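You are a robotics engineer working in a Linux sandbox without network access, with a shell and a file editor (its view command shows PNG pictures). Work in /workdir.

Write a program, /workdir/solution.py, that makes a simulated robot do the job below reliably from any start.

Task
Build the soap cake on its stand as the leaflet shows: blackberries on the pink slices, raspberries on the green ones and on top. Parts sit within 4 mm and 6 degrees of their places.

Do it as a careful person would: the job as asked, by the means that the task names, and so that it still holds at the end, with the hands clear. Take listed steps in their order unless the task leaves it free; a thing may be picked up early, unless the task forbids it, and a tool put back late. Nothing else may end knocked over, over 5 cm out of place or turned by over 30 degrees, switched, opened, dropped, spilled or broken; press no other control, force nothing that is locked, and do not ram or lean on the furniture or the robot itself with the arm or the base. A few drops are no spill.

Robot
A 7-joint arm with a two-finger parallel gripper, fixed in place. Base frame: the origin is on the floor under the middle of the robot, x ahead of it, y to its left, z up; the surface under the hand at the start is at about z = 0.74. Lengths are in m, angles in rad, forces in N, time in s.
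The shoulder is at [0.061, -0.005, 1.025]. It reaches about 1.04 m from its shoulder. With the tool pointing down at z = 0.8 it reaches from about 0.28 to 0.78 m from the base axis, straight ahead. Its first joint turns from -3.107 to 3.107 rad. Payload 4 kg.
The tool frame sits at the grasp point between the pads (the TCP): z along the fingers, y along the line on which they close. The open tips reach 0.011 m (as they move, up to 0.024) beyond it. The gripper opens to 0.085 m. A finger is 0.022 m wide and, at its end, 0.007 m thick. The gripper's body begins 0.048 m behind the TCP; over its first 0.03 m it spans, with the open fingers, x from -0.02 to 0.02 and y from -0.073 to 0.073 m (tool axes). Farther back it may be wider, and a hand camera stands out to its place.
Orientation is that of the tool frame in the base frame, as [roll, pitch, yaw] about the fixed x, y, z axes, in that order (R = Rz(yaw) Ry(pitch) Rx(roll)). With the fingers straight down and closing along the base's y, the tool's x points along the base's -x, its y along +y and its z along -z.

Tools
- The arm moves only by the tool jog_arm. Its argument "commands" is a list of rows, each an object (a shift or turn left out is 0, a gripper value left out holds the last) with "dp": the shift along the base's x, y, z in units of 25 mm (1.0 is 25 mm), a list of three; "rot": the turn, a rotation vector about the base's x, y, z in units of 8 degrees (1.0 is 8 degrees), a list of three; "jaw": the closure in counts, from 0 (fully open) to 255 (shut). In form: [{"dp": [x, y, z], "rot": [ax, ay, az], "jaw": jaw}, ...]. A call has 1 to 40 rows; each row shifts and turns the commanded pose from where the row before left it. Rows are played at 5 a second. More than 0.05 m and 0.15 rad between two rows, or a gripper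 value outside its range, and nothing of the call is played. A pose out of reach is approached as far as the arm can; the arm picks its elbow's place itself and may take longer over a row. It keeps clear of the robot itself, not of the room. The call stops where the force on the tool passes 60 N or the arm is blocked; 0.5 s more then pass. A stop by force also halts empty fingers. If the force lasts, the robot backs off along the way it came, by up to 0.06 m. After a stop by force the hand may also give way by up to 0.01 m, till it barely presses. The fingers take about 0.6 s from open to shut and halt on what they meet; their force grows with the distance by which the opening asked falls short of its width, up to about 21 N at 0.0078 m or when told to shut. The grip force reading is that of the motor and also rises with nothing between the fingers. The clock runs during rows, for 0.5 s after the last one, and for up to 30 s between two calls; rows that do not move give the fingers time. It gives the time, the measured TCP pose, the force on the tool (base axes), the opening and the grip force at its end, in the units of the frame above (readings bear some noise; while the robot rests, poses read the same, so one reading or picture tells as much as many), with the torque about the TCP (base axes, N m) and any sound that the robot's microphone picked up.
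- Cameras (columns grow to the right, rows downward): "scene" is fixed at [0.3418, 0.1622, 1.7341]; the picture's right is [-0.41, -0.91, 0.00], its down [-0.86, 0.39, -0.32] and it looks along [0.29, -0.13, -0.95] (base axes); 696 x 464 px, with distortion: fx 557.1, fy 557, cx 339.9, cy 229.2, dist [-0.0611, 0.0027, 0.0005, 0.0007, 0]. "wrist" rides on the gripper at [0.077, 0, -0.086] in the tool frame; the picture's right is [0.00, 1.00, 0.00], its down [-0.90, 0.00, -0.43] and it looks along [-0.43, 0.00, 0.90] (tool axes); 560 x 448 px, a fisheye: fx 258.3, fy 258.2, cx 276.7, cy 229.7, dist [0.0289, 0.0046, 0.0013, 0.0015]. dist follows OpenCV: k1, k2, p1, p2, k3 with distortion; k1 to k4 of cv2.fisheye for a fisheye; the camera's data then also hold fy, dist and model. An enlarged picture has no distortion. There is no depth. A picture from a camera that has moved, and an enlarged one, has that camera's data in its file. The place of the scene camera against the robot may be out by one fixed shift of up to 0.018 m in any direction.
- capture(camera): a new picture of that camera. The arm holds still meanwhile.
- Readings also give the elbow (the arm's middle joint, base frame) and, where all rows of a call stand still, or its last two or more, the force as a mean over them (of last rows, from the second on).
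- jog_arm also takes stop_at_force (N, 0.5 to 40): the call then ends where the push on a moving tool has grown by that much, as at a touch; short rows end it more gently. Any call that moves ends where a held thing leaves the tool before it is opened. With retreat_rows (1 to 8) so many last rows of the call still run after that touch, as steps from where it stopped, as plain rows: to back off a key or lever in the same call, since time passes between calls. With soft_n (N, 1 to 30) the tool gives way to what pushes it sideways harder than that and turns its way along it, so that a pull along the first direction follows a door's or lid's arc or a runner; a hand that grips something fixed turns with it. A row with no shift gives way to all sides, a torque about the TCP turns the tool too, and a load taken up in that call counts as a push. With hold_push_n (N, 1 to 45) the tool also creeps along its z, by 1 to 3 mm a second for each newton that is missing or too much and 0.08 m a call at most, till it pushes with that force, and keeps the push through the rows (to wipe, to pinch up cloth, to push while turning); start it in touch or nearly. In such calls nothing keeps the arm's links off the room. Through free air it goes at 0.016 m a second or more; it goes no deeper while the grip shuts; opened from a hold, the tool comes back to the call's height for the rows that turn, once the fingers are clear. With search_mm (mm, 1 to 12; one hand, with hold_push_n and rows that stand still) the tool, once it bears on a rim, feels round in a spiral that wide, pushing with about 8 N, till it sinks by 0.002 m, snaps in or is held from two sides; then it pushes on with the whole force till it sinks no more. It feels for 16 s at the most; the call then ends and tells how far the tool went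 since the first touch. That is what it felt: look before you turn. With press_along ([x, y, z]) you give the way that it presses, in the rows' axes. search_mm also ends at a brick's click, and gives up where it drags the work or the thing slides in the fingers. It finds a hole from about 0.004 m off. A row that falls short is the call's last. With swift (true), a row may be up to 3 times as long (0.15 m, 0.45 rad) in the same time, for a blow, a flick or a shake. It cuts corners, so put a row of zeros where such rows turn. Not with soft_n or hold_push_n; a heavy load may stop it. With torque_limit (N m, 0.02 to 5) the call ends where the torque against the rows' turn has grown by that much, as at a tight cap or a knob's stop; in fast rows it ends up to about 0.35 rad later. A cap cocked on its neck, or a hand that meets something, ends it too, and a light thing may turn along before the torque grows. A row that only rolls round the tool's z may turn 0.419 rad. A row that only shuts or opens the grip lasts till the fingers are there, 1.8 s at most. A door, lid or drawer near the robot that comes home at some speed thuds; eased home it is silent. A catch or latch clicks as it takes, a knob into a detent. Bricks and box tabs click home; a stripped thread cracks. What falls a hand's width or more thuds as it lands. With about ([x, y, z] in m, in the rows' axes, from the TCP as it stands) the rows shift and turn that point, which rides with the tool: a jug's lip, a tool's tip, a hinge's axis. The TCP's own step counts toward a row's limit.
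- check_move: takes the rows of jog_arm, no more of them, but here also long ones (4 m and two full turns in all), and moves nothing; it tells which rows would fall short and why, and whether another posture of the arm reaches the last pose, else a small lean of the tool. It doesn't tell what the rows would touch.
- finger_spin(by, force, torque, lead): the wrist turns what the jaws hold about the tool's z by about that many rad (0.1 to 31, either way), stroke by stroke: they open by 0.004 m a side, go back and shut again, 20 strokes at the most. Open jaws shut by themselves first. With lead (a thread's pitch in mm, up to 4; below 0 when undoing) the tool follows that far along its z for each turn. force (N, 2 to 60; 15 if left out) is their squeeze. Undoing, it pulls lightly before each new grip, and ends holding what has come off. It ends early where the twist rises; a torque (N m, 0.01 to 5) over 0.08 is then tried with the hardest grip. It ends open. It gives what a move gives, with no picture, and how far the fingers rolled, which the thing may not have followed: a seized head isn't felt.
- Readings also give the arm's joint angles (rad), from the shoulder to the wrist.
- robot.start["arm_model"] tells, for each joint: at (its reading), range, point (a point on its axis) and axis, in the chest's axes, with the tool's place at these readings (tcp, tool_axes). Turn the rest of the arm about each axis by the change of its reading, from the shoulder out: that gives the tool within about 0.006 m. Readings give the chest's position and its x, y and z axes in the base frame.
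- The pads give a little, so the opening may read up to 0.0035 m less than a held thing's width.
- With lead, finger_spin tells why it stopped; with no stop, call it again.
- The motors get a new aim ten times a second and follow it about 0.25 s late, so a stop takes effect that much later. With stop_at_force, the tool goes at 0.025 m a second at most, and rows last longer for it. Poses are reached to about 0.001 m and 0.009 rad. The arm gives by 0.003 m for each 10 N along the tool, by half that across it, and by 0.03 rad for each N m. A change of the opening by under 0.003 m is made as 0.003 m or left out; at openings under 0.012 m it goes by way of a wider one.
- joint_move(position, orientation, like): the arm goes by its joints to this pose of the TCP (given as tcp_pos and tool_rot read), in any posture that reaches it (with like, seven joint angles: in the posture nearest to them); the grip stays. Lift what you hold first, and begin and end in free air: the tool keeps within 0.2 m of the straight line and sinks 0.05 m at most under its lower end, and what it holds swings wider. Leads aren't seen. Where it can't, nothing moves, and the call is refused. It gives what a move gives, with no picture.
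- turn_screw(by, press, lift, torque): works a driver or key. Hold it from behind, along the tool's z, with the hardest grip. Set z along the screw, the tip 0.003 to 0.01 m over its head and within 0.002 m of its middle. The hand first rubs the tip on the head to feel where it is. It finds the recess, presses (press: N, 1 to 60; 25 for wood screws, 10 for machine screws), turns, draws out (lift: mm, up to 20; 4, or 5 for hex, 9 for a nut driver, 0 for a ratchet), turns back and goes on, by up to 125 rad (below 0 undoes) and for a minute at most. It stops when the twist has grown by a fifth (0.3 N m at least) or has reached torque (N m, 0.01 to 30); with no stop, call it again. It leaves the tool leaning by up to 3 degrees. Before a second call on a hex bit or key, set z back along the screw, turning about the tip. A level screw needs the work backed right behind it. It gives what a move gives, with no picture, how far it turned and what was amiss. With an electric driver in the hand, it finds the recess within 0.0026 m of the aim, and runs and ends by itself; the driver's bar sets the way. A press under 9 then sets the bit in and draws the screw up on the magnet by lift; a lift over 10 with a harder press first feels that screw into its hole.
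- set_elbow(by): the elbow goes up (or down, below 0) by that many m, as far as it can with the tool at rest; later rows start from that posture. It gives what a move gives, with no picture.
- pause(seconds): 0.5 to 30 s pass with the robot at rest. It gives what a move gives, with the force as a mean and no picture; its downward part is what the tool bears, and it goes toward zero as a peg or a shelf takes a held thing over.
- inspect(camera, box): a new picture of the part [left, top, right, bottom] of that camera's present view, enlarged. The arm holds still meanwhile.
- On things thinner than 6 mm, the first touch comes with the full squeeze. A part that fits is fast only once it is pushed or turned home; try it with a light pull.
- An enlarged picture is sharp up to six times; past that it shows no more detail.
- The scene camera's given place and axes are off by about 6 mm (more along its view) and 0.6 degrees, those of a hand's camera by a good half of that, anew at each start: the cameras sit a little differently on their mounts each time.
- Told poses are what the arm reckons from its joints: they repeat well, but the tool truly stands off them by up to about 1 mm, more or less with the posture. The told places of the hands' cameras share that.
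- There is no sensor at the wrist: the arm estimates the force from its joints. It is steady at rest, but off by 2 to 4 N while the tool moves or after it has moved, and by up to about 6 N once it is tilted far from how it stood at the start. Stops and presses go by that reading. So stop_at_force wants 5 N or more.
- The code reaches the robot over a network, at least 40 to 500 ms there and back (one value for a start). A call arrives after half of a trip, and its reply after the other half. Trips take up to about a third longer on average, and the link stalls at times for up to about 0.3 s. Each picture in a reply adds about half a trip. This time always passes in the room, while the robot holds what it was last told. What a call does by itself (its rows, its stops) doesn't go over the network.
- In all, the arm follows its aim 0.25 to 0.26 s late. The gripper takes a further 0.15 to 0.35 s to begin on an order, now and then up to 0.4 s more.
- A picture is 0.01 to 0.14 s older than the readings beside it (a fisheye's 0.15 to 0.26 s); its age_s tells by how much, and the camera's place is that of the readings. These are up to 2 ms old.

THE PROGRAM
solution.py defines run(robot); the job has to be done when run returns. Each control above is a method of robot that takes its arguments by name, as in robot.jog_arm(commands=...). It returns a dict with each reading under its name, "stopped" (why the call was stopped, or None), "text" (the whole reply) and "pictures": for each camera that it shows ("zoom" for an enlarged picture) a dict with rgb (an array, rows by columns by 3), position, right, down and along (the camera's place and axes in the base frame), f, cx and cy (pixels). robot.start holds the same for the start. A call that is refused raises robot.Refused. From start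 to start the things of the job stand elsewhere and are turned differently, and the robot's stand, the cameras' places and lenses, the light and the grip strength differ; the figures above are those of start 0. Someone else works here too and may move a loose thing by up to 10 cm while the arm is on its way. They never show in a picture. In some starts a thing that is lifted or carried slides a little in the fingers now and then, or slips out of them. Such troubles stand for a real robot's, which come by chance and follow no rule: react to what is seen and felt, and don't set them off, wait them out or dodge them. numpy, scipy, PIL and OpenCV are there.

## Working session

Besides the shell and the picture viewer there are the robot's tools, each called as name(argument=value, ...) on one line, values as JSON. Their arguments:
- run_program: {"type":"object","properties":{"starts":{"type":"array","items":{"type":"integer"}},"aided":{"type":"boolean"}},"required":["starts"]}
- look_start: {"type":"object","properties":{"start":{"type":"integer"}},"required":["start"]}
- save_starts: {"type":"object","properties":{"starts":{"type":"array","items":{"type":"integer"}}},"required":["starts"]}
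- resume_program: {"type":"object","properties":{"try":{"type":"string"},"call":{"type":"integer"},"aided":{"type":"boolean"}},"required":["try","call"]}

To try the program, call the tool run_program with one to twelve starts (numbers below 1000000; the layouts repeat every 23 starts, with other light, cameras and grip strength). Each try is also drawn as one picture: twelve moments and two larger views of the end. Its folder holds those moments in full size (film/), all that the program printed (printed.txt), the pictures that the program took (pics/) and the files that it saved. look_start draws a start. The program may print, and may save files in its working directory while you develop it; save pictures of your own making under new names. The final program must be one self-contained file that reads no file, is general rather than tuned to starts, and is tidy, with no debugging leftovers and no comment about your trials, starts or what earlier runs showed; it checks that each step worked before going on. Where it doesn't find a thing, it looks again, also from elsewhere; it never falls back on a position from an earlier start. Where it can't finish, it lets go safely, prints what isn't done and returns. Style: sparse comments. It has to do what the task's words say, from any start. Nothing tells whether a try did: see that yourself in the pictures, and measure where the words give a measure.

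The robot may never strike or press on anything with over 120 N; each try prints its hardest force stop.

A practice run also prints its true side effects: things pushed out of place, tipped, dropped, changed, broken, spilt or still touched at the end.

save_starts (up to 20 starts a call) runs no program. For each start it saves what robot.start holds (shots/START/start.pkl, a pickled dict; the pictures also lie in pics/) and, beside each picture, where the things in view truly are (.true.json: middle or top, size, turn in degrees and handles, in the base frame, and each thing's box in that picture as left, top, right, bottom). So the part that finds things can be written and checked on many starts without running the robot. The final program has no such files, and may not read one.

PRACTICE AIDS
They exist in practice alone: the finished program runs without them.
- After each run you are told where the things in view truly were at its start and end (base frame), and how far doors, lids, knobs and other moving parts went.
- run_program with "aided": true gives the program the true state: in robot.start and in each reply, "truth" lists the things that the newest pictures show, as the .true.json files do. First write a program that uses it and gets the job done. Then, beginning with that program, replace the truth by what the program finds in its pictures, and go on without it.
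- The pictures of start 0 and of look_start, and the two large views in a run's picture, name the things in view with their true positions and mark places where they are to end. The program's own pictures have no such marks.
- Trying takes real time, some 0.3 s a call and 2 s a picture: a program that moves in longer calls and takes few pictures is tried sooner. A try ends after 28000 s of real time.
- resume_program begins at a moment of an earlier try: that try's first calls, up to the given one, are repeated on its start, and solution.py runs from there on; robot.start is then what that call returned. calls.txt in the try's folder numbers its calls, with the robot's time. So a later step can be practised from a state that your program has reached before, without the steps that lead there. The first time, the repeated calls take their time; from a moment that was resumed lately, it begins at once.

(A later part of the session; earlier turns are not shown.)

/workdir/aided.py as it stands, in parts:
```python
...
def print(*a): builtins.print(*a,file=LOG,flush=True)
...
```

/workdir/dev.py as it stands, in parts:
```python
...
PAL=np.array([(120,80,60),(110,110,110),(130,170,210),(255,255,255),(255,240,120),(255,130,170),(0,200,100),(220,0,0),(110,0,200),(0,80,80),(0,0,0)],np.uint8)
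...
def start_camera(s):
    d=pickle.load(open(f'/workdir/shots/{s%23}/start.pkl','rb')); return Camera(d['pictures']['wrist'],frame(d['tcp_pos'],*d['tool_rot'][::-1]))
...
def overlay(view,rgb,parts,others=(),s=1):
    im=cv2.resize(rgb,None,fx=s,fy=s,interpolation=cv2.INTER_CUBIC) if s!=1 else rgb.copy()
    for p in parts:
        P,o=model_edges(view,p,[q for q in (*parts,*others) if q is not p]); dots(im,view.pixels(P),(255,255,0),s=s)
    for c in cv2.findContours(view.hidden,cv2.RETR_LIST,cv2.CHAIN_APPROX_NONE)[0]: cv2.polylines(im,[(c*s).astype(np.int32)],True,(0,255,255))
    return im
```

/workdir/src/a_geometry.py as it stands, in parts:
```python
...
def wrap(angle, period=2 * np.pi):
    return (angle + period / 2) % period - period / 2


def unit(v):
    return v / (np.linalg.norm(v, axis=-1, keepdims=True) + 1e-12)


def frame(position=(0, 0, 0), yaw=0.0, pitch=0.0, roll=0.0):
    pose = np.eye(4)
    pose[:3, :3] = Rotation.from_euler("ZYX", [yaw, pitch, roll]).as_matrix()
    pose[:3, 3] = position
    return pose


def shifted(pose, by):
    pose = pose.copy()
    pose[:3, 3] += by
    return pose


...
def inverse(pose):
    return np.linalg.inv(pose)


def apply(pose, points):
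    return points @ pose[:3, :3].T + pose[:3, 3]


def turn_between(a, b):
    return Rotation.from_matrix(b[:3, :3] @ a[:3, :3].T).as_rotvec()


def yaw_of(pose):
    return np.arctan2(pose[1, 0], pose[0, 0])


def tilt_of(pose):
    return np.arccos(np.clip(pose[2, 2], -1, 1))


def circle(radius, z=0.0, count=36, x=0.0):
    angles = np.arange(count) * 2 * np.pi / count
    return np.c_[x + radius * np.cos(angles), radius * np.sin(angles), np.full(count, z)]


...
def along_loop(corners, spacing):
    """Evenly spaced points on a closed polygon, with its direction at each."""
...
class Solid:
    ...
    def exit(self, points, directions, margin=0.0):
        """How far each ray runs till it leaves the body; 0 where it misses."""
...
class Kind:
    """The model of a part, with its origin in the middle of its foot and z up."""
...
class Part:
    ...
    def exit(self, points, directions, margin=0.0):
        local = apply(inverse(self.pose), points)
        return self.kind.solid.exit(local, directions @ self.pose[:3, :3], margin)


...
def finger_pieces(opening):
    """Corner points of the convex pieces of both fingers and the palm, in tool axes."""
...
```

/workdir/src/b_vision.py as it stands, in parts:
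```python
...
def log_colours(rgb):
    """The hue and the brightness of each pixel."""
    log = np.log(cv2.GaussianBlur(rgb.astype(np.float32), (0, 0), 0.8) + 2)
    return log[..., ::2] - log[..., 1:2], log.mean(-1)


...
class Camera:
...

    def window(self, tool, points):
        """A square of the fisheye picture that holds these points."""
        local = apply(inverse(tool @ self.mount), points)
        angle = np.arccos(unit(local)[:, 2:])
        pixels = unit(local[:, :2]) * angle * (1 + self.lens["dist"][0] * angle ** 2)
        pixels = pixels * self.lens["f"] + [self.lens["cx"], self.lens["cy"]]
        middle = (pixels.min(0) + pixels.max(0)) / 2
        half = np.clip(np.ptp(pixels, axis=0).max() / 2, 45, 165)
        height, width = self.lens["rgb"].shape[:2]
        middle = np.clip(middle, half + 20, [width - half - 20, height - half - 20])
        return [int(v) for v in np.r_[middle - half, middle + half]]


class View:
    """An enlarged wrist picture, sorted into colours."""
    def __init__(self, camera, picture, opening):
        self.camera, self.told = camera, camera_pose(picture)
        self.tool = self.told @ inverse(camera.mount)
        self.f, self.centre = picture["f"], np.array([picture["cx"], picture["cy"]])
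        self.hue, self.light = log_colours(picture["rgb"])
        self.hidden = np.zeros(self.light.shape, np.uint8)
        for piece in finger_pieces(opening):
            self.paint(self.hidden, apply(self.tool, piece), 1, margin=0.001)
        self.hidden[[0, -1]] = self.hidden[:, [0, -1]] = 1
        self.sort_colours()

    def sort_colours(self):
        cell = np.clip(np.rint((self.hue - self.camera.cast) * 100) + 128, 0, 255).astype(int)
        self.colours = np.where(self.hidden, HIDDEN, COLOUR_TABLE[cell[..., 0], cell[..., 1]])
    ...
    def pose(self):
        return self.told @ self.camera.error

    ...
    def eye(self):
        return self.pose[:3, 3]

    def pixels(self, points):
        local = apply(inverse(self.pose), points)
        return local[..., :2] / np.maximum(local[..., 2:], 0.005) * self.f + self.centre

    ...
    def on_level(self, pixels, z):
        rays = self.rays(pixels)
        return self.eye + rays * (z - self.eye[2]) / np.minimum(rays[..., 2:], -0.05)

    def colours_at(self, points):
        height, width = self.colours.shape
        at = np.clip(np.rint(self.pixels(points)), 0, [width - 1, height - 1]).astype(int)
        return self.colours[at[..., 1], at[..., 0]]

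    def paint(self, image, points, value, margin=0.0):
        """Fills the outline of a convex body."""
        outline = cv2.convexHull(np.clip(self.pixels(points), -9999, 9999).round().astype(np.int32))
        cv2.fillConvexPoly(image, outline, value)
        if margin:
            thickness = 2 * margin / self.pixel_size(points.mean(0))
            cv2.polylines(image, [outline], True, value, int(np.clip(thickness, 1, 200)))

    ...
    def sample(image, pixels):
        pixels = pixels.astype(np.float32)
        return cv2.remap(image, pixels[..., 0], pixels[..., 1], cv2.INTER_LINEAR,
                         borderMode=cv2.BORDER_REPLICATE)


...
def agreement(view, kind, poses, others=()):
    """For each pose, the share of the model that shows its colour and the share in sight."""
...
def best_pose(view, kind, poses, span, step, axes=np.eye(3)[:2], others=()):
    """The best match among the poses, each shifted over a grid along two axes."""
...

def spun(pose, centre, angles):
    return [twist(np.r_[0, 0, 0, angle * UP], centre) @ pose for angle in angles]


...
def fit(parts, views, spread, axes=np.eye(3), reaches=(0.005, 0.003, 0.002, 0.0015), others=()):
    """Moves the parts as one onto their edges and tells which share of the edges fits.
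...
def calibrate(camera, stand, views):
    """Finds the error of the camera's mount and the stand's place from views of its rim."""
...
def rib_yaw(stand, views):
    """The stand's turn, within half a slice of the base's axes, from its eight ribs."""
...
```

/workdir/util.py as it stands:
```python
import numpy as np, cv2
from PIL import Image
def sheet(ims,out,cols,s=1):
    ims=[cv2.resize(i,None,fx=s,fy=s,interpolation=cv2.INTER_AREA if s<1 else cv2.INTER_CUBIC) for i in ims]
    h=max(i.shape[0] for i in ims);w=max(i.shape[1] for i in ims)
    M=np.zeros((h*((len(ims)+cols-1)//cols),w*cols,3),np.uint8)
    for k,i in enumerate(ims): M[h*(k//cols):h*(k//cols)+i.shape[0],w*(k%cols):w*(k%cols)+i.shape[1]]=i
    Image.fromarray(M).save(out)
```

View /workdir/tmp/a.png

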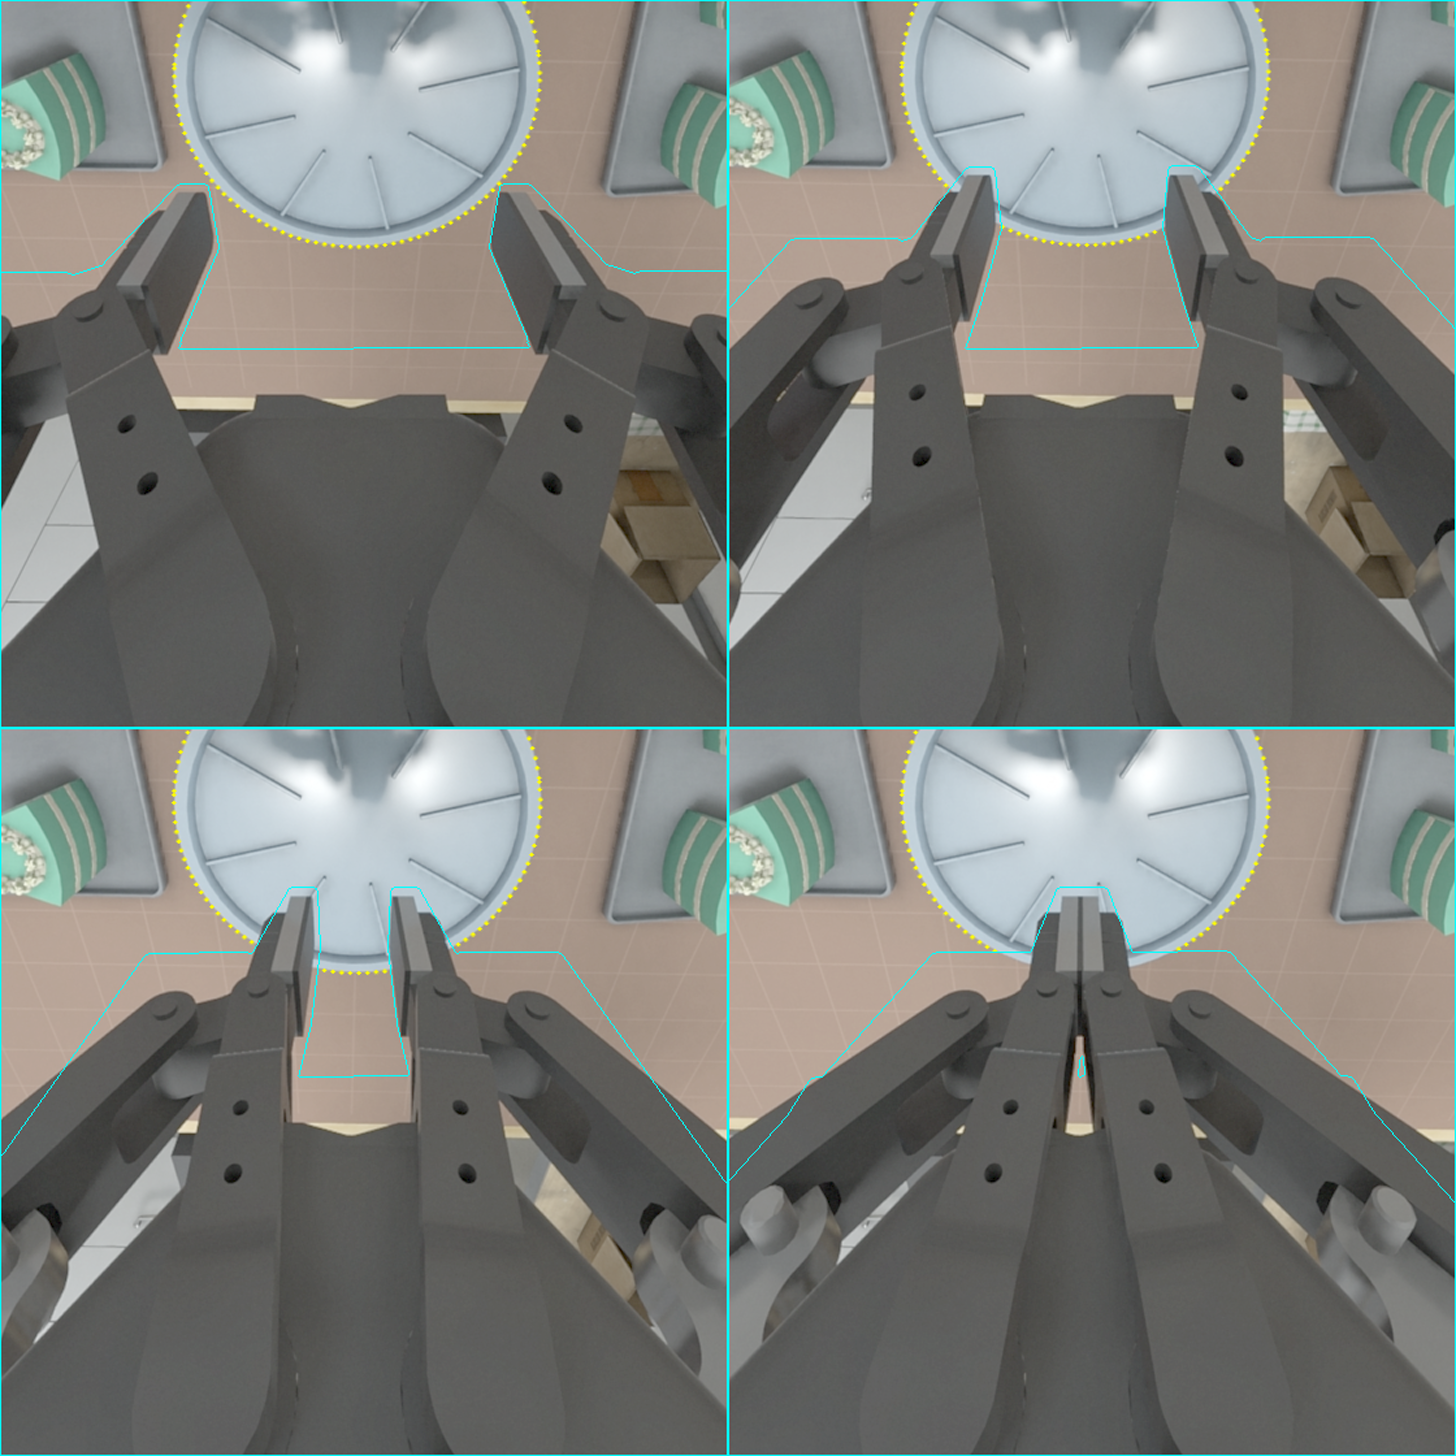

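```bash
cd /workdir && cat >> dev.py <<'E'
def load9(s):
    D=pickle.load(open(f'/workdir/runs/009_start{s}/log.pkl','rb')); cam=start_camera(s)
    h=np.vstack([log_colours(l['pic']['rgb'])[0][::4,::4].reshape(-1,2) for l in D['log'][:5]]); m=np.array([0.24,-0.15])
    for r in (0.15,0.1,0.06,0.04): m=np.median(h[np.linalg.norm(h-m,axis=1)<r],0)
    cam.cast[:]=m
    t=[t for t in D['truth'] if t['name']=='cake stand'][0]
    V=[View(cam,l['pic'],l['w']) for l in D['log']]
    for v,l in zip(V,D['log']): v.rgb=l['pic']['rgb']
    st=Part(STAND,frame(np.r_[t['centre'][:2],0.74])); calibrate(cam,st,V[6:])
    return D,cam,V,st,t
E
cat > t1.py <<'E'
from dev import *
ims=[]
for s in range(12):
    D,cam,V,st,t=load9(s)
    print(s,np.array([wrap(np.degrees(rib_yaw(st,[v]))-t['yaw'],45) for v in V[:1]+V[2:3]+V[6:]]))
    if s in (0,10):
      for view in V[6:]:
        angles = np.radians(np.arange(-8, 8, 0.1)+t['yaw']+22.5)
        row=[]
        for k in range(8):
            a=angles+k*np.pi/4
            points = np.linspace(0.028, 0.09, 100)[:, None, None] * np.c_[np.cos(a), np.sin(a), 0 * a]+st.pose[:3, 3] + (STAND_FLOOR + 0.002) * UP
            im=view.sample(view.rgb,view.pixels(points)); im[::4,80]=(255,0,0); row.append(im)
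        ims.append(np.hstack(row))
sheet(ims,'tmp/a.png',1,1)
E
python3 t1.py
```

```text
0 [-1.5   0.25 -0.75 -0.25 -0.75 -0.25 -0.5  -0.25]
1 [-2.    0.25 -0.5  -0.75 -1.   -0.75 -0.75 -0.5 ]
2 [-1.25  0.75  0.5   0.5   0.    0.   -0.25  0.5 ]
3 [-0.25  0.5  -1.   -1.25 -0.75 -1.   -0.5   0.25]
4 [-1.   -0.5  -0.75 -0.25 -0.75 -0.75 -1.25 -0.25]
5 [ 1.    0.75 -0.25 -0.25 -0.75 -1.   -0.5   0.25]
6 [-0.25  0.75 -0.75 -1.   -0.25 -0.5  -0.25  0.5 ]
7 [-0.5  -0.5  -0.5   0.25 -0.75 -0.5  -0.5   0.  ]
8 [-0.5   0.   -0.25 -0.5  -0.25 -0.25 -0.5   0.  ]
9 [-1.75 -0.75  0.   -0.25 -1.   -1.   -1.25 -0.25]
10 [-2.   -0.25 -1.75 -1.   -1.5  -1.25 -0.75 -0.5 ]
11 [-1.    0.   -1.   -0.25 -0.75 -0.5  -0.5   0.  ]
```

View /workdir/tmp/a.png

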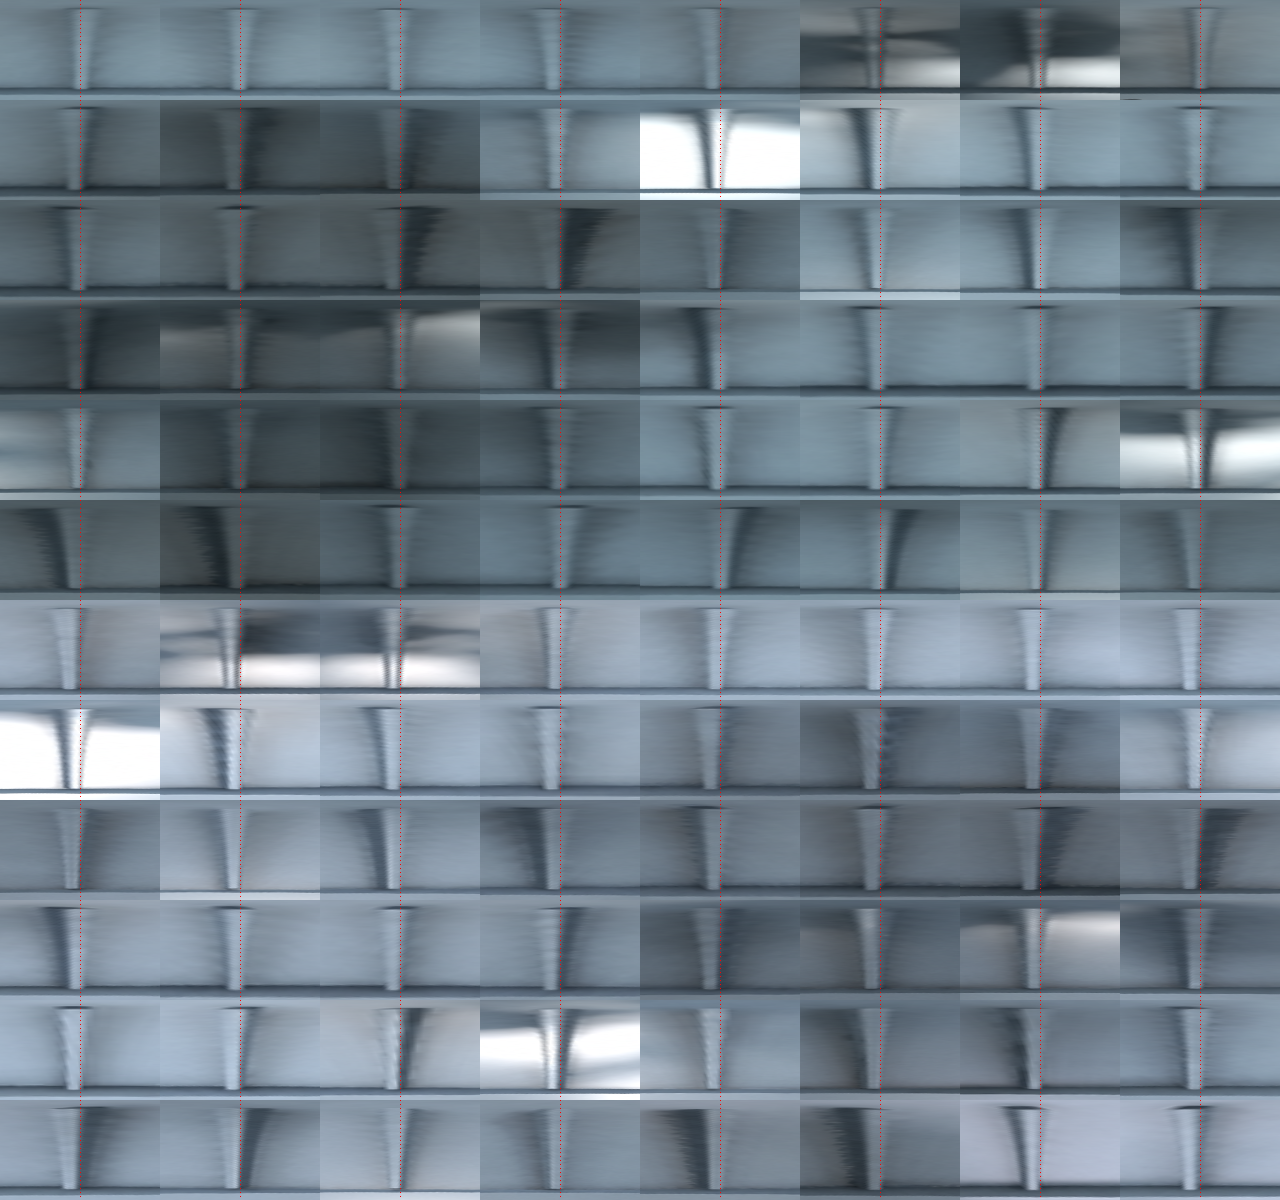

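```bash
cd /workdir && cat > t1.py <<'E'
from dev import *
ims=[]
for s in (2,3,6,8):
    D,cam,V,st,t=load9(s)
    ims+=[PAL[v.colours] for v in V[:4]]
sheet(ims,'tmp/a.png',4,0.7)
E
python3 t1.py
```

```text
(no output)
```

View /workdir/tmp/a.png

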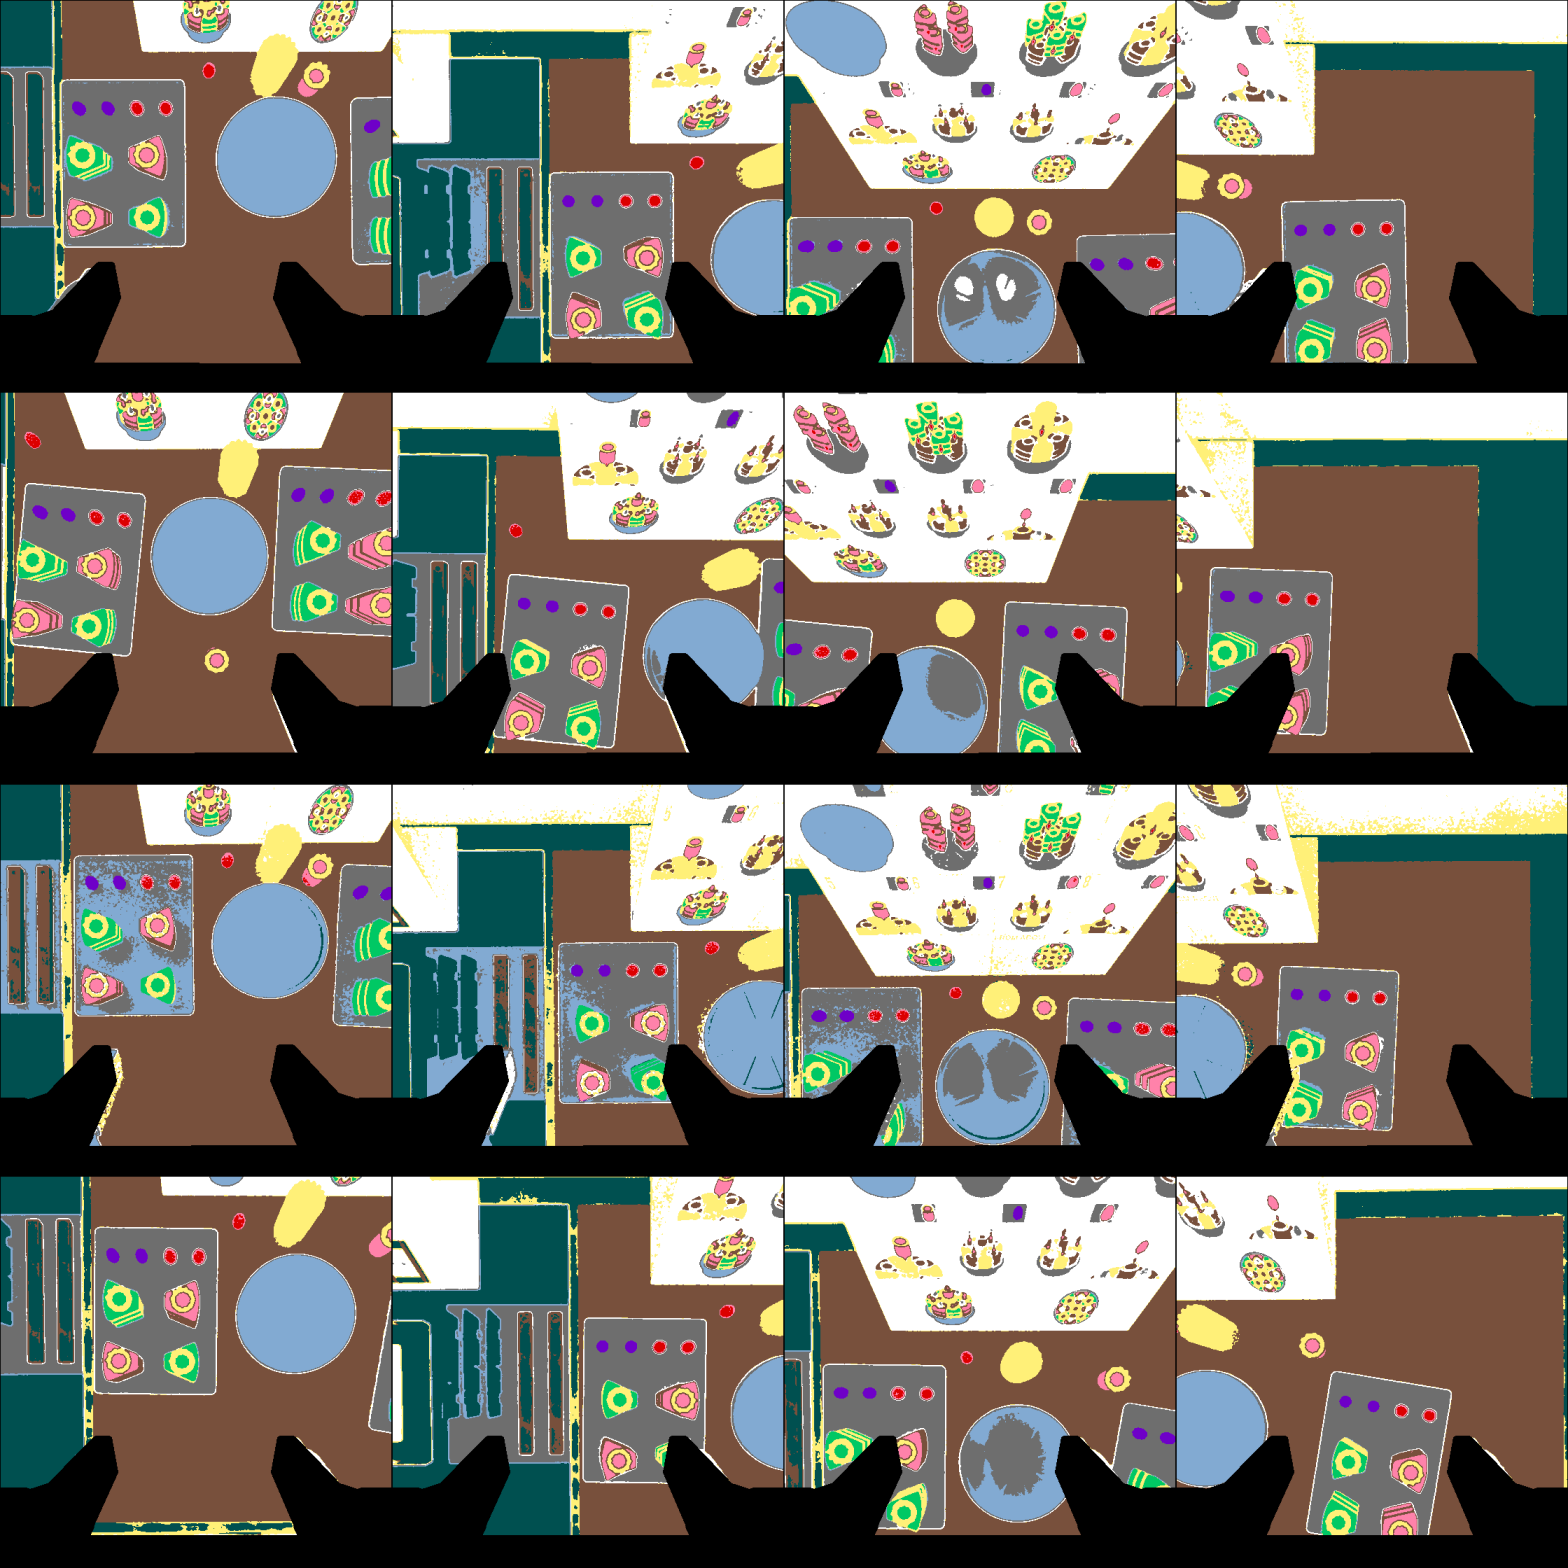

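```bash
cd /workdir && df -h . | tail -1; python3 fit3.py 2>&1 | tail -3; cd src && python3 - <<'E'
s=open('b_vision.py').read()
s=s.replace('''        self.hidden = np.zeros(self.light.shape, np.uint8)
        for piece in finger_pieces(opening):
            self.paint(self.hidden, apply(self.tool, piece), 1, margin=0.001)
        self.hidden[[0, -1]] = self.hidden[:, [0, -1]] = 1
        self.sort_colours()

    def sort_colours(self):
''','''        self.opening = opening
        self.sort_colours()

    def sort_colours(self):
        self.hidden = np.zeros(self.light.shape, np.uint8)
        for piece in finger_pieces(self.opening):
            self.paint(self.hidden, apply(self.tool, piece), 1, margin=0.001)
        self.hidden[[0, -1]] = self.hidden[:, [0, -1]] = 1
''')
s=s.replace('''    def window(self, tool, points):''','''    def balance(self, views):
        """Takes the colour cast from the mat, the commonest reddish brown."""
        hues = np.vstack([view.hue[::4, ::4].reshape(-1, 2) for view in views])
        self.cast[:] = 0.24, -0.15
        for radius in (0.17, 0.12, 0.08, 0.05):
            self.cast[:] = np.median(hues[np.linalg.norm(hues - self.cast, axis=1) < radius], 0)

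    def window(self, tool, points):''')
open('b_vision.py','w').write(s)
E
cat > c_bench.py <<'E'
# ---------------------------------------------------------------- the bench

CELL = 0.003
PLAN = np.stack(np.mgrid[0.25:0.96:CELL, -0.7:0.7:CELL, 0:1], -1)[:, :, 0]


def disc(radius):
    size = 2 * int(round(radius / CELL)) + 1
    return cv2.getStructuringElement(cv2.MORPH_ELLIPSE, (size, size))


def plan_points(cells):
    """Places on the table for (column, row) cells of the plan."""
    return PLAN[0, 0] + np.c_[cells[:, ::-1] * CELL, np.full(len(cells), TABLE)]


def regions(mask, least_area):
    opened = cv2.morphologyEx(mask.astype(np.uint8), cv2.MORPH_OPEN, disc(0.004))
    outlines = cv2.findContours(opened, cv2.RETR_EXTERNAL, cv2.CHAIN_APPROX_SIMPLE)[0]
    outlines = [o for o in outlines if cv2.contourArea(o) * CELL ** 2 > least_area]
    return sorted(outlines, key=cv2.contourArea, reverse=True)


def plan_colours(views, z):
    """Which colours some view shows at each cell of the plan at this height."""
    seen = np.array([view.colours_at(PLAN + z * UP) for view in views])
    return [(seen == colour).any(0) for colour in range(HIDDEN)]


def fixture(name, points):
    return Part(Kind(name, OTHER, points), np.eye(4))


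def find_stand(views):
    colours = plan_colours(views, TABLE + STAND.height)
    inside, outside = np.pad(disc(0.084), 9).astype(float), disc(0.111) - np.pad(disc(0.099), 4) * 1.0
    steel = cv2.filter2D((colours[STEEL] & ~colours[MAT]) * 1.0, -1, inside / inside.sum())
    score = steel + 0.5 * cv2.filter2D(colours[MAT] * 1.0, -1, outside / outside.sum())
    cell = np.unravel_index(score.argmax(), score.shape)
    if score[cell] < 0.8:
        return None
    return Part(STAND, frame(PLAN[cell] + TABLE * UP))


class Place:
    """Where a part belongs, in the axes of the part that carries it."""

    def __init__(self, kind, base, pose):
        self.kind, self.base, self.local = kind, base, pose
        self.part = None

    @property
    def pose(self):
        return self.base.part.pose @ self.local

    def miss(self, pose):
        """How far a part with this pose is from sitting here: a distance and an angle."""
        middle = self.kind.body.middle
        distance = np.linalg.norm(apply(pose, middle) - apply(self.pose, middle))
        angle = tilt_of(pose) if self.kind.round else np.linalg.norm(turn_between(self.pose, pose))
        return distance, angle


def leaflet_steps(stand):
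    """The places of the cake, step by step."""
    ground = Place(STAND, None, None)
    ground.part = stand

    def slices(kind, first):
        return [Place(kind, ground, frame(yaw=first + k * np.pi / 2) @ frame((SLICE_RADIUS, 0, STAND_FLOOR)))
                for k in range(4)]

    def on_top(kind, bases):
        return [Place(kind, base, frame((base.kind.seat, 0, base.kind.height))) for base in bases]

    pink, green = slices(PINK_SLICE, 0), slices(GREEN_SLICE, np.pi / 4)
    core = [Place(CORE, ground, frame(STAND_FLOOR * UP))]
    tier = on_top(TIER, core)
    return [pink, green, core, tier, on_top(BLACKBERRY, pink), on_top(RASPBERRY, green),
            on_top(RASPBERRY, tier)]


class Bench:
    """What stands where."""

    def __init__(self, stand, views):
        self.stand, self.steps = stand, leaflet_steps(stand)
        self.loose, self.trays, self.rims, self.leaflet = [], [], [], []
        colours = plan_colours(views, TABLE + TRAY_FLOOR)
        self.mat = cv2.morphologyEx(colours[MAT].astype(np.uint8), cv2.MORPH_OPEN, disc(0.003)) > 0
        self.mat_outline = cv2.convexHull(np.vstack(regions(self.mat, 0.01)))
        self.find_trays(colours[TRAY] | colours[STEEL])
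        self.find_leaflet(colours[PAPER])

    def off_mat(self, point):
        cell = (point - PLAN[0, 0])[1::-1] / CELL
        return -cv2.pointPolygonTest(self.mat_outline, tuple(cell), True) * CELL

    def find_trays(self, grey):
        beside_stand = np.linalg.norm((PLAN - self.stand.pose[:3, 3])[..., :2], axis=-1) > 0.108
        for outline in regions(grey & ~self.mat & beside_stand, 0.025):
            corners = plan_points(cv2.boxPoints(cv2.minAreaRect(outline)))
            middle = corners.mean(0)
            if self.off_mat(middle) > 0:
                continue
            self.trays.append(fixture("tray", np.vstack([corners, corners + TRAY_FLOOR * UP])))
            inner = corners + 0.005 * unit(middle - corners)
            for k in range(4):
                strip = np.array([corners[k], corners[k - 1], inner[k], inner[k - 1]])
                self.rims.append(fixture("rim", np.vstack([strip, strip + 0.01 * UP])))

    def find_leaflet(self, paper):
        """The leaflet stands on its edge nearest to the stand and leans back from there."""
        for outline in regions(paper & ~self.mat, 0.01)[:1]:
            corners = plan_points(cv2.approxPolyDP(cv2.convexHull(outline), 2.5, True)[:, 0])
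            sides = np.roll(corners, -1, axis=0) - corners
            normals = np.cross(sides, UP)
            normals *= np.sign(((corners.mean(0) - corners) * normals).sum(1))[:, None]
            k = (normals @ unit(corners.mean(0) - self.stand.pose[:3, 3])).argmax()
            back, along = unit(normals[k]), unit(sides[k])
            foot = corners[k] + np.array([-0.012 * along, sides[k] + 0.012 * along]) - 0.003 * back
            wedge = np.vstack([foot, foot + 0.14 * back + 0.27 * UP, foot + 0.2 * back])
            self.leaflet = [fixture("leaflet", wedge)]

    @property
    def places(self):
        return [place for step in self.steps for place in step]

    @property
    def cake(self):
        return [self.stand] + [place.part for place in self.places if place.part]

    def things(self, but=None):
        return [thing for thing in self.cake + self.loose + self.leaflet if thing is not but]

    def level(self, point):
        """The height of the table or tray under a point."""
        foot = np.r_[point[:2], TABLE + TRAY_FLOOR / 2]
        return TABLE + TRAY_FLOOR * any(tray.distance(foot) < 0 for tray in self.trays)

    def near(self, points, within, but):
        for thing in self.things(but) + self.rims:
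            apart = np.linalg.norm(points[:, :2] - thing.middle[:2], axis=1)
            close = apart < thing.kind.solid.radius + within
            if close.any():
                yield thing, points[close]

    def clearance(self, points, but=None):
        gaps = [thing.distance(close).min() for thing, close in self.near(points, 0.02, but)]
        return min(gaps + [0.02])

    def rise(self, points, margin, but=None):
        """How far the points have to go up to clear everything by the margin."""
        rises = [thing.exit(close, UP, margin).max() for thing, close in self.near(points, margin, but)]
        return max(rises + [0.0])

    def guesses(self, view, kind, pixel, rests):
        """Poses in which a part of this kind would show at the pixel."""
        poses = []
        for rest in rests:
            middle = apply(rest, kind.solid.middle)
            point = view.on_level(pixel, TABLE + middle[2])
            pose = shifted(rest, np.r_[point[:2] - middle[:2], self.level(point)])
            symmetric = kind.round and abs(rest[2, 2]) > 0.9
            poses += spun(pose, point, [0] if symmetric else np.radians(range(0, 360, 15)))
        return poses

    def identify(self, view, colour, pixel):
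        """The part that best explains a patch of colour, and how well."""
        found = []
        for kind in KINDS:
            for rests in (kind.rests[:1], kind.rests[1:]):
                if kind.colour != colour or not rests or any(score > 0.8 for score, _ in found):
                    continue
                size = kind.body.radius
                pose, score = best_pose(view, kind, self.guesses(view, kind, pixel, rests), size / 3, size / 9)
                if score < 0.5:
                    continue
                turns = spun(pose, apply(pose, kind.body.middle), np.radians([-6, 0, 6]))
                part = Part(kind, best_pose(view, kind, turns, size / 12, size / 24)[0])
                edges = fit([part], [view], np.array([0.005, 0.005, 0, 0, 0, 0.1]), reaches=(0.004, 0.003))
                share, seen = agreement(view, kind, part.pose[None])
                found.append((share[0] * (0.5 + 0.5 * edges) * min(1, 0.3 + 0.9 * seen[0]), part))
        return max(found, key=lambda entry: entry[0], default=(0, None))

    def scan(self, view):
        """The loose parts that a view shows, each with a mark for how well it shows."""
        left = np.ones(view.colours.shape, np.uint8)
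        for thing in self.cake[1:] + self.leaflet:
            view.paint(left, apply(thing.pose, thing.kind.solid.corners), 0, margin=0.002)
        pixel_size = (view.eye[2] - TABLE) / view.f
        found = []
        for colour, size in ((GREEN, 0.04), (PINK, 0.025), (PURPLE, 0.014), (RED, 0.014), (CREAM, 0.04)):
            width = int(size / pixel_size)
            mask = (view.colours == colour) * np.float32(1)
            for _ in range(14):
                density = cv2.GaussianBlur(mask * left, (0, 0), width / 3)
                _, peak, _, pixel = cv2.minMaxLoc(density)
                if peak < (0.2 if colour in (GREEN, PINK) else 0.45):
                    break
                cv2.circle(mask, pixel, width, 0, -1)
                if self.off_mat(view.on_level(np.array(pixel), TABLE + 0.02)) > 0.04:
                    continue
                score, part = self.identify(view, colour, np.array(pixel))
                if score > 0.55:
                    view.paint(left, apply(part.pose, part.kind.solid.corners), 0, margin=0.002)
                    found.append((score, part))
        return found

    def take_stock(self, found):
        self.loose = []
        for _, part in sorted(found, key=lambda entry: -entry[0]):
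            if all(other.distance(part.middle) > 0.003 and part.distance(other.middle) > 0.003
                   for other in self.things()):
                self.loose.append(part)

    def missing(self):
        """The kinds of which fewer parts lie about than the cake still needs."""
        return [kind for kind in KINDS if sum(part.kind is kind for part in self.loose)
                < sum(place.kind is kind and not place.part for place in self.places)]


E
cd .. && cat > t2.py <<'E'
from dev import *
from collections import Counter
ims=[]
for s in range(12):
    D,cam,V,st,t=load9(s); V=V[:4]
    for v in V: v.sort_colours()
    t0=time.time(); s2=find_stand(V); B=Bench(st,V); t1=time.time()
    F=[B.scan(v) for v in V]; B.take_stock(sum(F,[])); t2=time.time()
    T=list({tuple(t['centre']):t for t in D['truth']}.values()); err=[]
    for p in B.loose:
        u=min(T,key=lambda t:np.linalg.norm(np.array(t['centre'])-p.middle)); e=np.array(u['centre'])[:2]-p.pose[:2,3]
        if np.linalg.norm(e)<0.02: err.append([np.linalg.norm(e)*1000,0 if p.kind.round else abs(wrap(np.degrees(yaw_of(p.pose))-u['yaw'],360))])
    print(s,(s2.pose-st.pose)[:2,3]*1000,len(B.trays),B.leaflet[0].kind.body.corners[:2,:2].ravel(),len(B.loose),[k.name for k in B.missing()],'tilted',sum(tilt_of(p.pose)>0.1 for p in B.loose),np.max(err,0),np.sort([sc for f in F for sc,p in f])[:3],round(t1-t0,1),round(t2-t1,1))
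    if s in (3,7):
        for v,f in zip(V,F):
            im=overlay(v,v.rgb,[p for _,p in f])
            for tr in B.trays+B.leaflet: cv2.polylines(im,[cv2.convexHull(v.pixels(tr.kind.body.corners).astype(np.int32))],True,(255,0,0))
            for sc,p in f: cv2.putText(im,f'{p.kind.name[:2]}{int(sc*100)}',tuple(v.pixels(p.middle).astype(int)+[10,-10]),0,0.4,(255,255,255))
            ims.append(im)
sheet(ims,'tmp/a.png',4,0.8)
E
python3 t2.py
```

```text
/dev/vda        252G  1.9G   80G   3% /
black 2 [ 0.7073 -0.1479  0.7581  0.0045] 0.0016275524417657947
rasp 4 [ 0.7193 -0.2464  0.7529  0.0107] 0.0007821871962647999
top 2 [0.7656 0.0196 0.7487 0.0108] 0.0006747332353408969
0 [ 2.81 -3.51] 2 [ 0.8  -0.14  0.8   0.3 ] 19 ['pink slice'] tilted 0 [7.31 3.29] [0.58 0.59 0.59] 0.1 6.8
1 [ 3.79 -1.06] 2 [ 0.8  -0.2   0.81  0.24] 18 ['pink slice'] tilted 0 [  5.7  122.53] [0.59 0.64 0.64] 0.1 7.8
2 [-1.89  6.22] 2 [ 0.79 -0.19  0.79  0.25] 19 ['pink slice'] tilted 0 [5.24 2.52] [0.58 0.58 0.59] 0.1 5.1
3 [-4.47  0.21] 2 [ 0.8  -0.08  0.8   0.36] 19 [] tilted 0 [3.16 2.71] [0.58 0.6  0.69] 0.1 5.3
4 [ 2.28 -3.61] 2 [ 0.79 -0.19  0.79  0.25] 19 ['pink slice'] tilted 0 [  5.88 133.04] [0.61 0.67 0.71] 0.1 5.7
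5 [1.94 4.47] 2 [ 0.8  -0.05  0.8   0.38] 19 ['pink slice'] tilted 0 [ 12.63 132.39] [0.56 0.57 0.6 ] 0.1 9.1
6 [-1.06  7.27] 2 [ 0.8  -0.19  0.8   0.25] 19 [] tilted 0 [4.12 4.37] [0.61 0.65 0.67] 0.1 4.5
7 [ 5.55 -0.88] 2 [ 0.8  -0.2   0.79  0.24] 18 ['pink slice', 'green slice'] tilted 0 [5.66 3.98] [0.66 0.66 0.71] 0.1 3.7
8 [-2.82 -1.88] 2 [ 0.85 -0.22  0.86  0.22] 19 ['pink slice'] tilted 1 [4.77 1.58] [0.57 0.58 0.63] 0.1 5.5
9 [-1.73  3.49] 2 [ 0.8  -0.19  0.8   0.25] 19 ['pink slice'] tilted 0 [  5.59 132.01] [0.58 0.62 0.65] 0.1 6.3
10 [4.17 1.32] 2 [ 0.8  -0.21  0.8   0.23] 20 [] tilted 1 [2.92 6.41] [0.58 0.63 0.65] 0.1 6.4
11 [-2.48  5.27] 2 [ 0.8  -0.19  0.8   0.25] 19 [] tilted 0 [3.34 2.93] [0.62 0.64 0.66] 0.1 5.0
```

View /workdir/tmp/a.png

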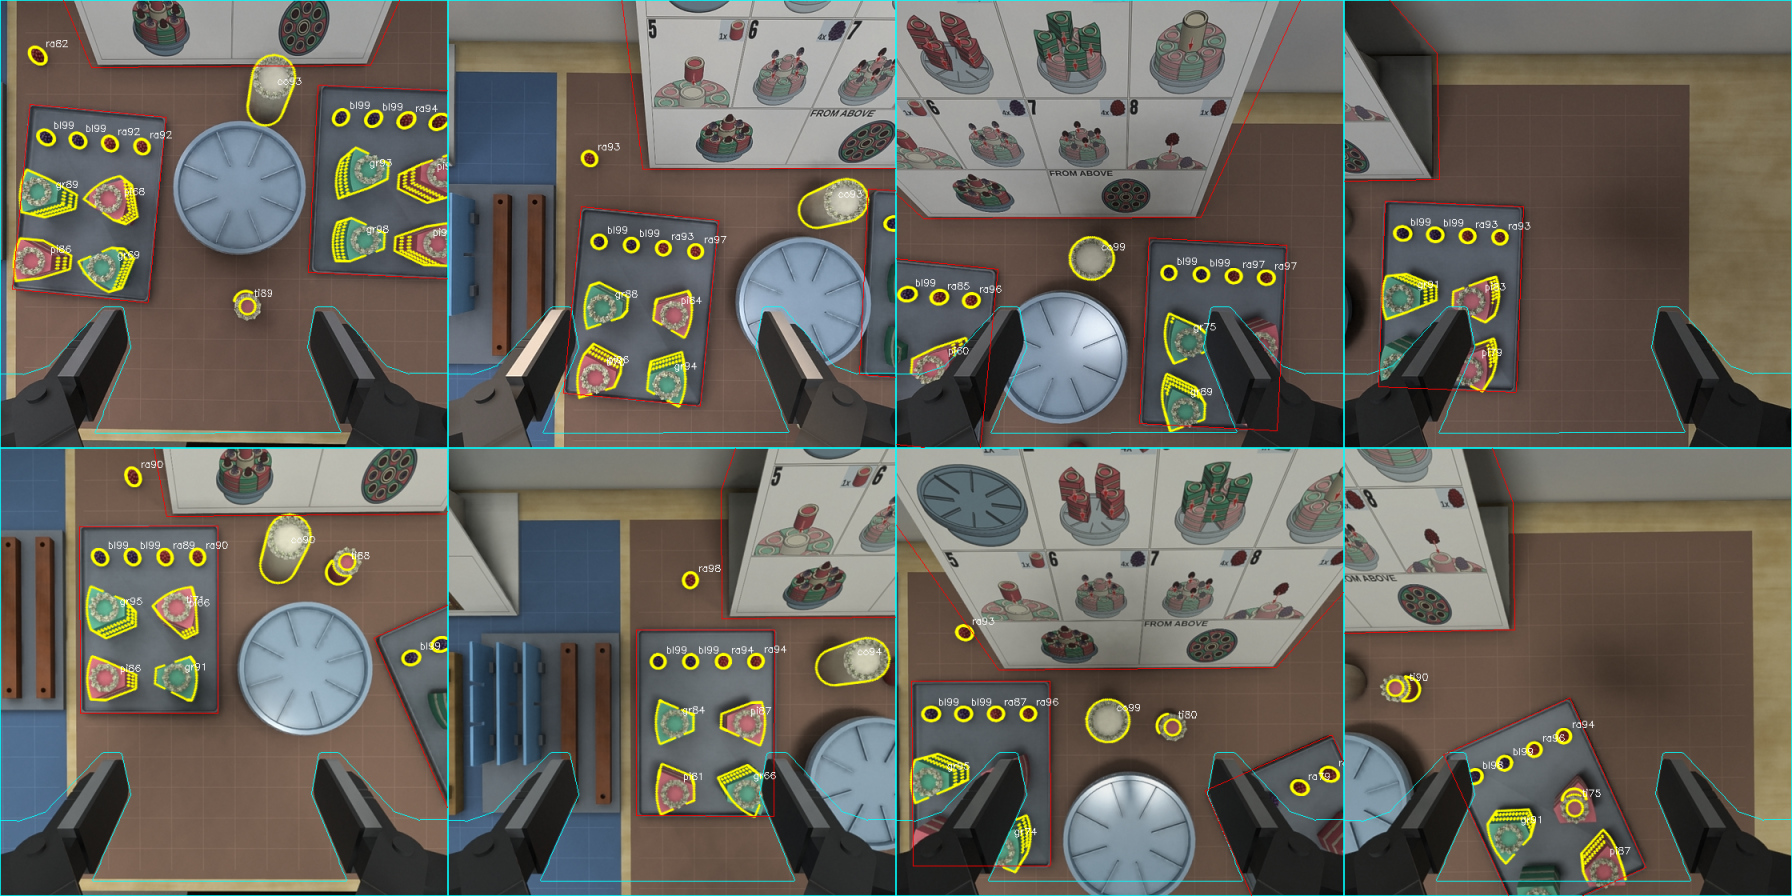

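```bash
cd /workdir/src && python3 - <<'E'
s=open('b_vision.py').read()
s=s.replace('''def spun(pose''','''def spill(view, part):
    """The share of a band round the part's outline that has the part's colour too."""
    corners = apply(part.pose, part.kind.solid.corners)
    loop = cv2.convexHull(view.pixels(corners).astype(np.float32), returnPoints=False)[:, 0]
    points = along_loop(corners[loop], 0.002)[0]
    outward = points - part.middle
    sight = unit(part.middle - view.eye)
    outward = unit(outward - np.outer(outward @ sight, sight))
    return np.mean(view.colours_at(points + 0.004 * outward) == part.kind.colour)


def spun(pose''')
open('b_vision.py','w').write(s)
s=open('c_bench.py').read()
a=s.index('    def identify'); b=s.index('    def take_stock')
s=s[:a]+'''    def identify(self, view, colour, pixel):
        """The part that best explains a patch of colour, and how well."""
        kinds = [kind for kind in KINDS if kind.colour == colour]
        best = 0, None
        for kind, rests in [(k, k.rests[:1]) for k in kinds] + [(k, k.rests[1:]) for k in kinds]:
            if best[0] > 0.8 or not rests:
                continue
            size = kind.body.radius
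            pose, score = best_pose(view, kind, self.guesses(view, kind, pixel, rests), size / 3, size / 9)
            if score < 0.5:
                continue
            turns = spun(pose, apply(pose, kind.body.middle), np.radians([-8, 0, 8]))
            part = Part(kind, best_pose(view, kind, turns, size / 8, size / 24)[0])
            edges = fit([part], [view], np.array([0.005, 0.005, 0, 0, 0, 0.1]), reaches=(0.004, 0.003))
            share, seen = agreement(view, kind, part.pose[None])
            score = share[0] * (0.5 + 0.5 * edges) * min(1, 0.2 + seen[0]) * (1 - spill(view, part))
            if score > best[0]:
                best = score, part
        return best

    def scan(self, view, known=()):
        """The loose parts that a view shows besides the known, each with a mark for how well."""
        left = np.ones(view.colours.shape, np.uint8)
        for thing in self.cake[1:] + self.leaflet + list(known):
            if apply(inverse(view.pose), thing.middle)[2] > 0.05:
                view.paint(left, apply(thing.pose, thing.kind.solid.corners), 0, margin=0.002)
        pixel_size = (view.eye[2] - TABLE) / view.f
        found = []
        for colour, size in ((GREEN, 0.03), (PINK, 0.03), (PURPLE, 0.012), (RED, 0.012), (CREAM, 0.04)):
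            width = int(size / pixel_size)
            mask = (view.colours == colour) * left
            mask = cv2.morphologyEx(mask, cv2.MORPH_OPEN, np.ones((3, 3)))
            if colour != CREAM:
                mask = cv2.morphologyEx(mask, cv2.MORPH_CLOSE, np.ones((width // 2 | 1,) * 2))
            density = cv2.GaussianBlur(mask.astype(np.float32), (0, 0), 0.4 * width)
            peaks = (density == cv2.dilate(density, np.ones((width | 1,) * 2))) & (density > 0.25)
            for row, column in sorted(np.argwhere(peaks), key=lambda at: -density[tuple(at)])[:20]:
                pixel = np.array([column, row])
                if not left[row, column] or self.off_mat(view.on_level(pixel, TABLE + 0.02)) > 0.04:
                    continue
                score, part = self.identify(view, colour, pixel)
                if score > 0.55:
                    view.paint(left, apply(part.pose, part.kind.solid.corners), 0, margin=0.002)
                    found.append((score, part))
        return found

'''+s[b:]
open('c_bench.py','w').write(s)
E
cd .. && python3 - <<'E'
s=open('t2.py').read()
s=s.replace("V=V[:4]","V=V[:5]").replace("F=[B.scan(v) for v in V];","F=[]\n    for v in V: F.append(B.scan(v,[p for f in F for sc,p in f if sc>0.85]))\n    pass;").replace("if s in (3,7)","if s in (5,8)").replace("4,0.8","5,0.65")
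open('t2.py','w').write(s)
E
python3 t2.py
```

```text
0 [ 2.81 -3.51] 2 [ 0.8  -0.14  0.8   0.3 ] 19 [] tilted 0 [2.89 3.01] [0.56 0.57 0.63] 0.1 2.5
1 [ 3.79 -1.06] 2 [ 0.8  -0.2   0.81  0.24] 18 ['pink slice'] tilted 0 [5.3  5.22] [0.55 0.59 0.6 ] 0.1 2.6
2 [-4.89  3.22] 2 [ 0.79 -0.19  0.79  0.25] 19 [] tilted 0 [  4.85 116.67] [0.58 0.6  0.65] 0.1 3.6
3 [-1.47 -5.79] 2 [ 0.8  -0.08  0.8   0.36] 19 [] tilted 0 [3.18 2.27] [0.58 0.62 0.62] 0.1 2.0
4 [ 2.28 -3.61] 2 [ 0.79 -0.19  0.79  0.25] 19 [] tilted 0 [3.77 6.61] [0.58 0.59 0.7 ] 0.1 2.6
5 [1.94 4.47] 2 [ 0.8  -0.05  0.8   0.38] 17 ['pink slice'] tilted 1 [4.4  5.74] [0.59 0.59 0.6 ] 0.1 5.0
6 [-4.06 -1.73] 2 [ 0.8  -0.19  0.8   0.25] 19 [] tilted 0 [4.12 3.3 ] [0.58 0.59 0.67] 0.1 2.4
7 [ 2.55 -3.88] 2 [ 0.8  -0.2   0.79  0.24] 19 [] tilted 0 [  6.88 114.8 ] [0.59 0.61 0.63] 0.1 3.2
8 [-2.82 -1.88] 2 [ 0.85 -0.22  0.86  0.22] 19 [] tilted 0 [3.61 3.32] [0.59 0.6  0.71] 0.1 2.7
9 [-1.73  3.49] 2 [ 0.8  -0.19  0.8   0.25] 19 [] tilted 0 [3.09 4.  ] [0.56 0.59 0.69] 0.1 2.8
10 [4.17 1.32] 2 [ 0.8  -0.21  0.8   0.23] 19 [] tilted 0 [3.25 3.18] [0.62 0.66 0.73] 0.1 2.1
11 [-5.48 -0.73] 2 [ 0.8  -0.19  0.8   0.25] 19 [] tilted 0 [4.26 2.65] [0.58 0.61 0.65] 0.1 3.2
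```

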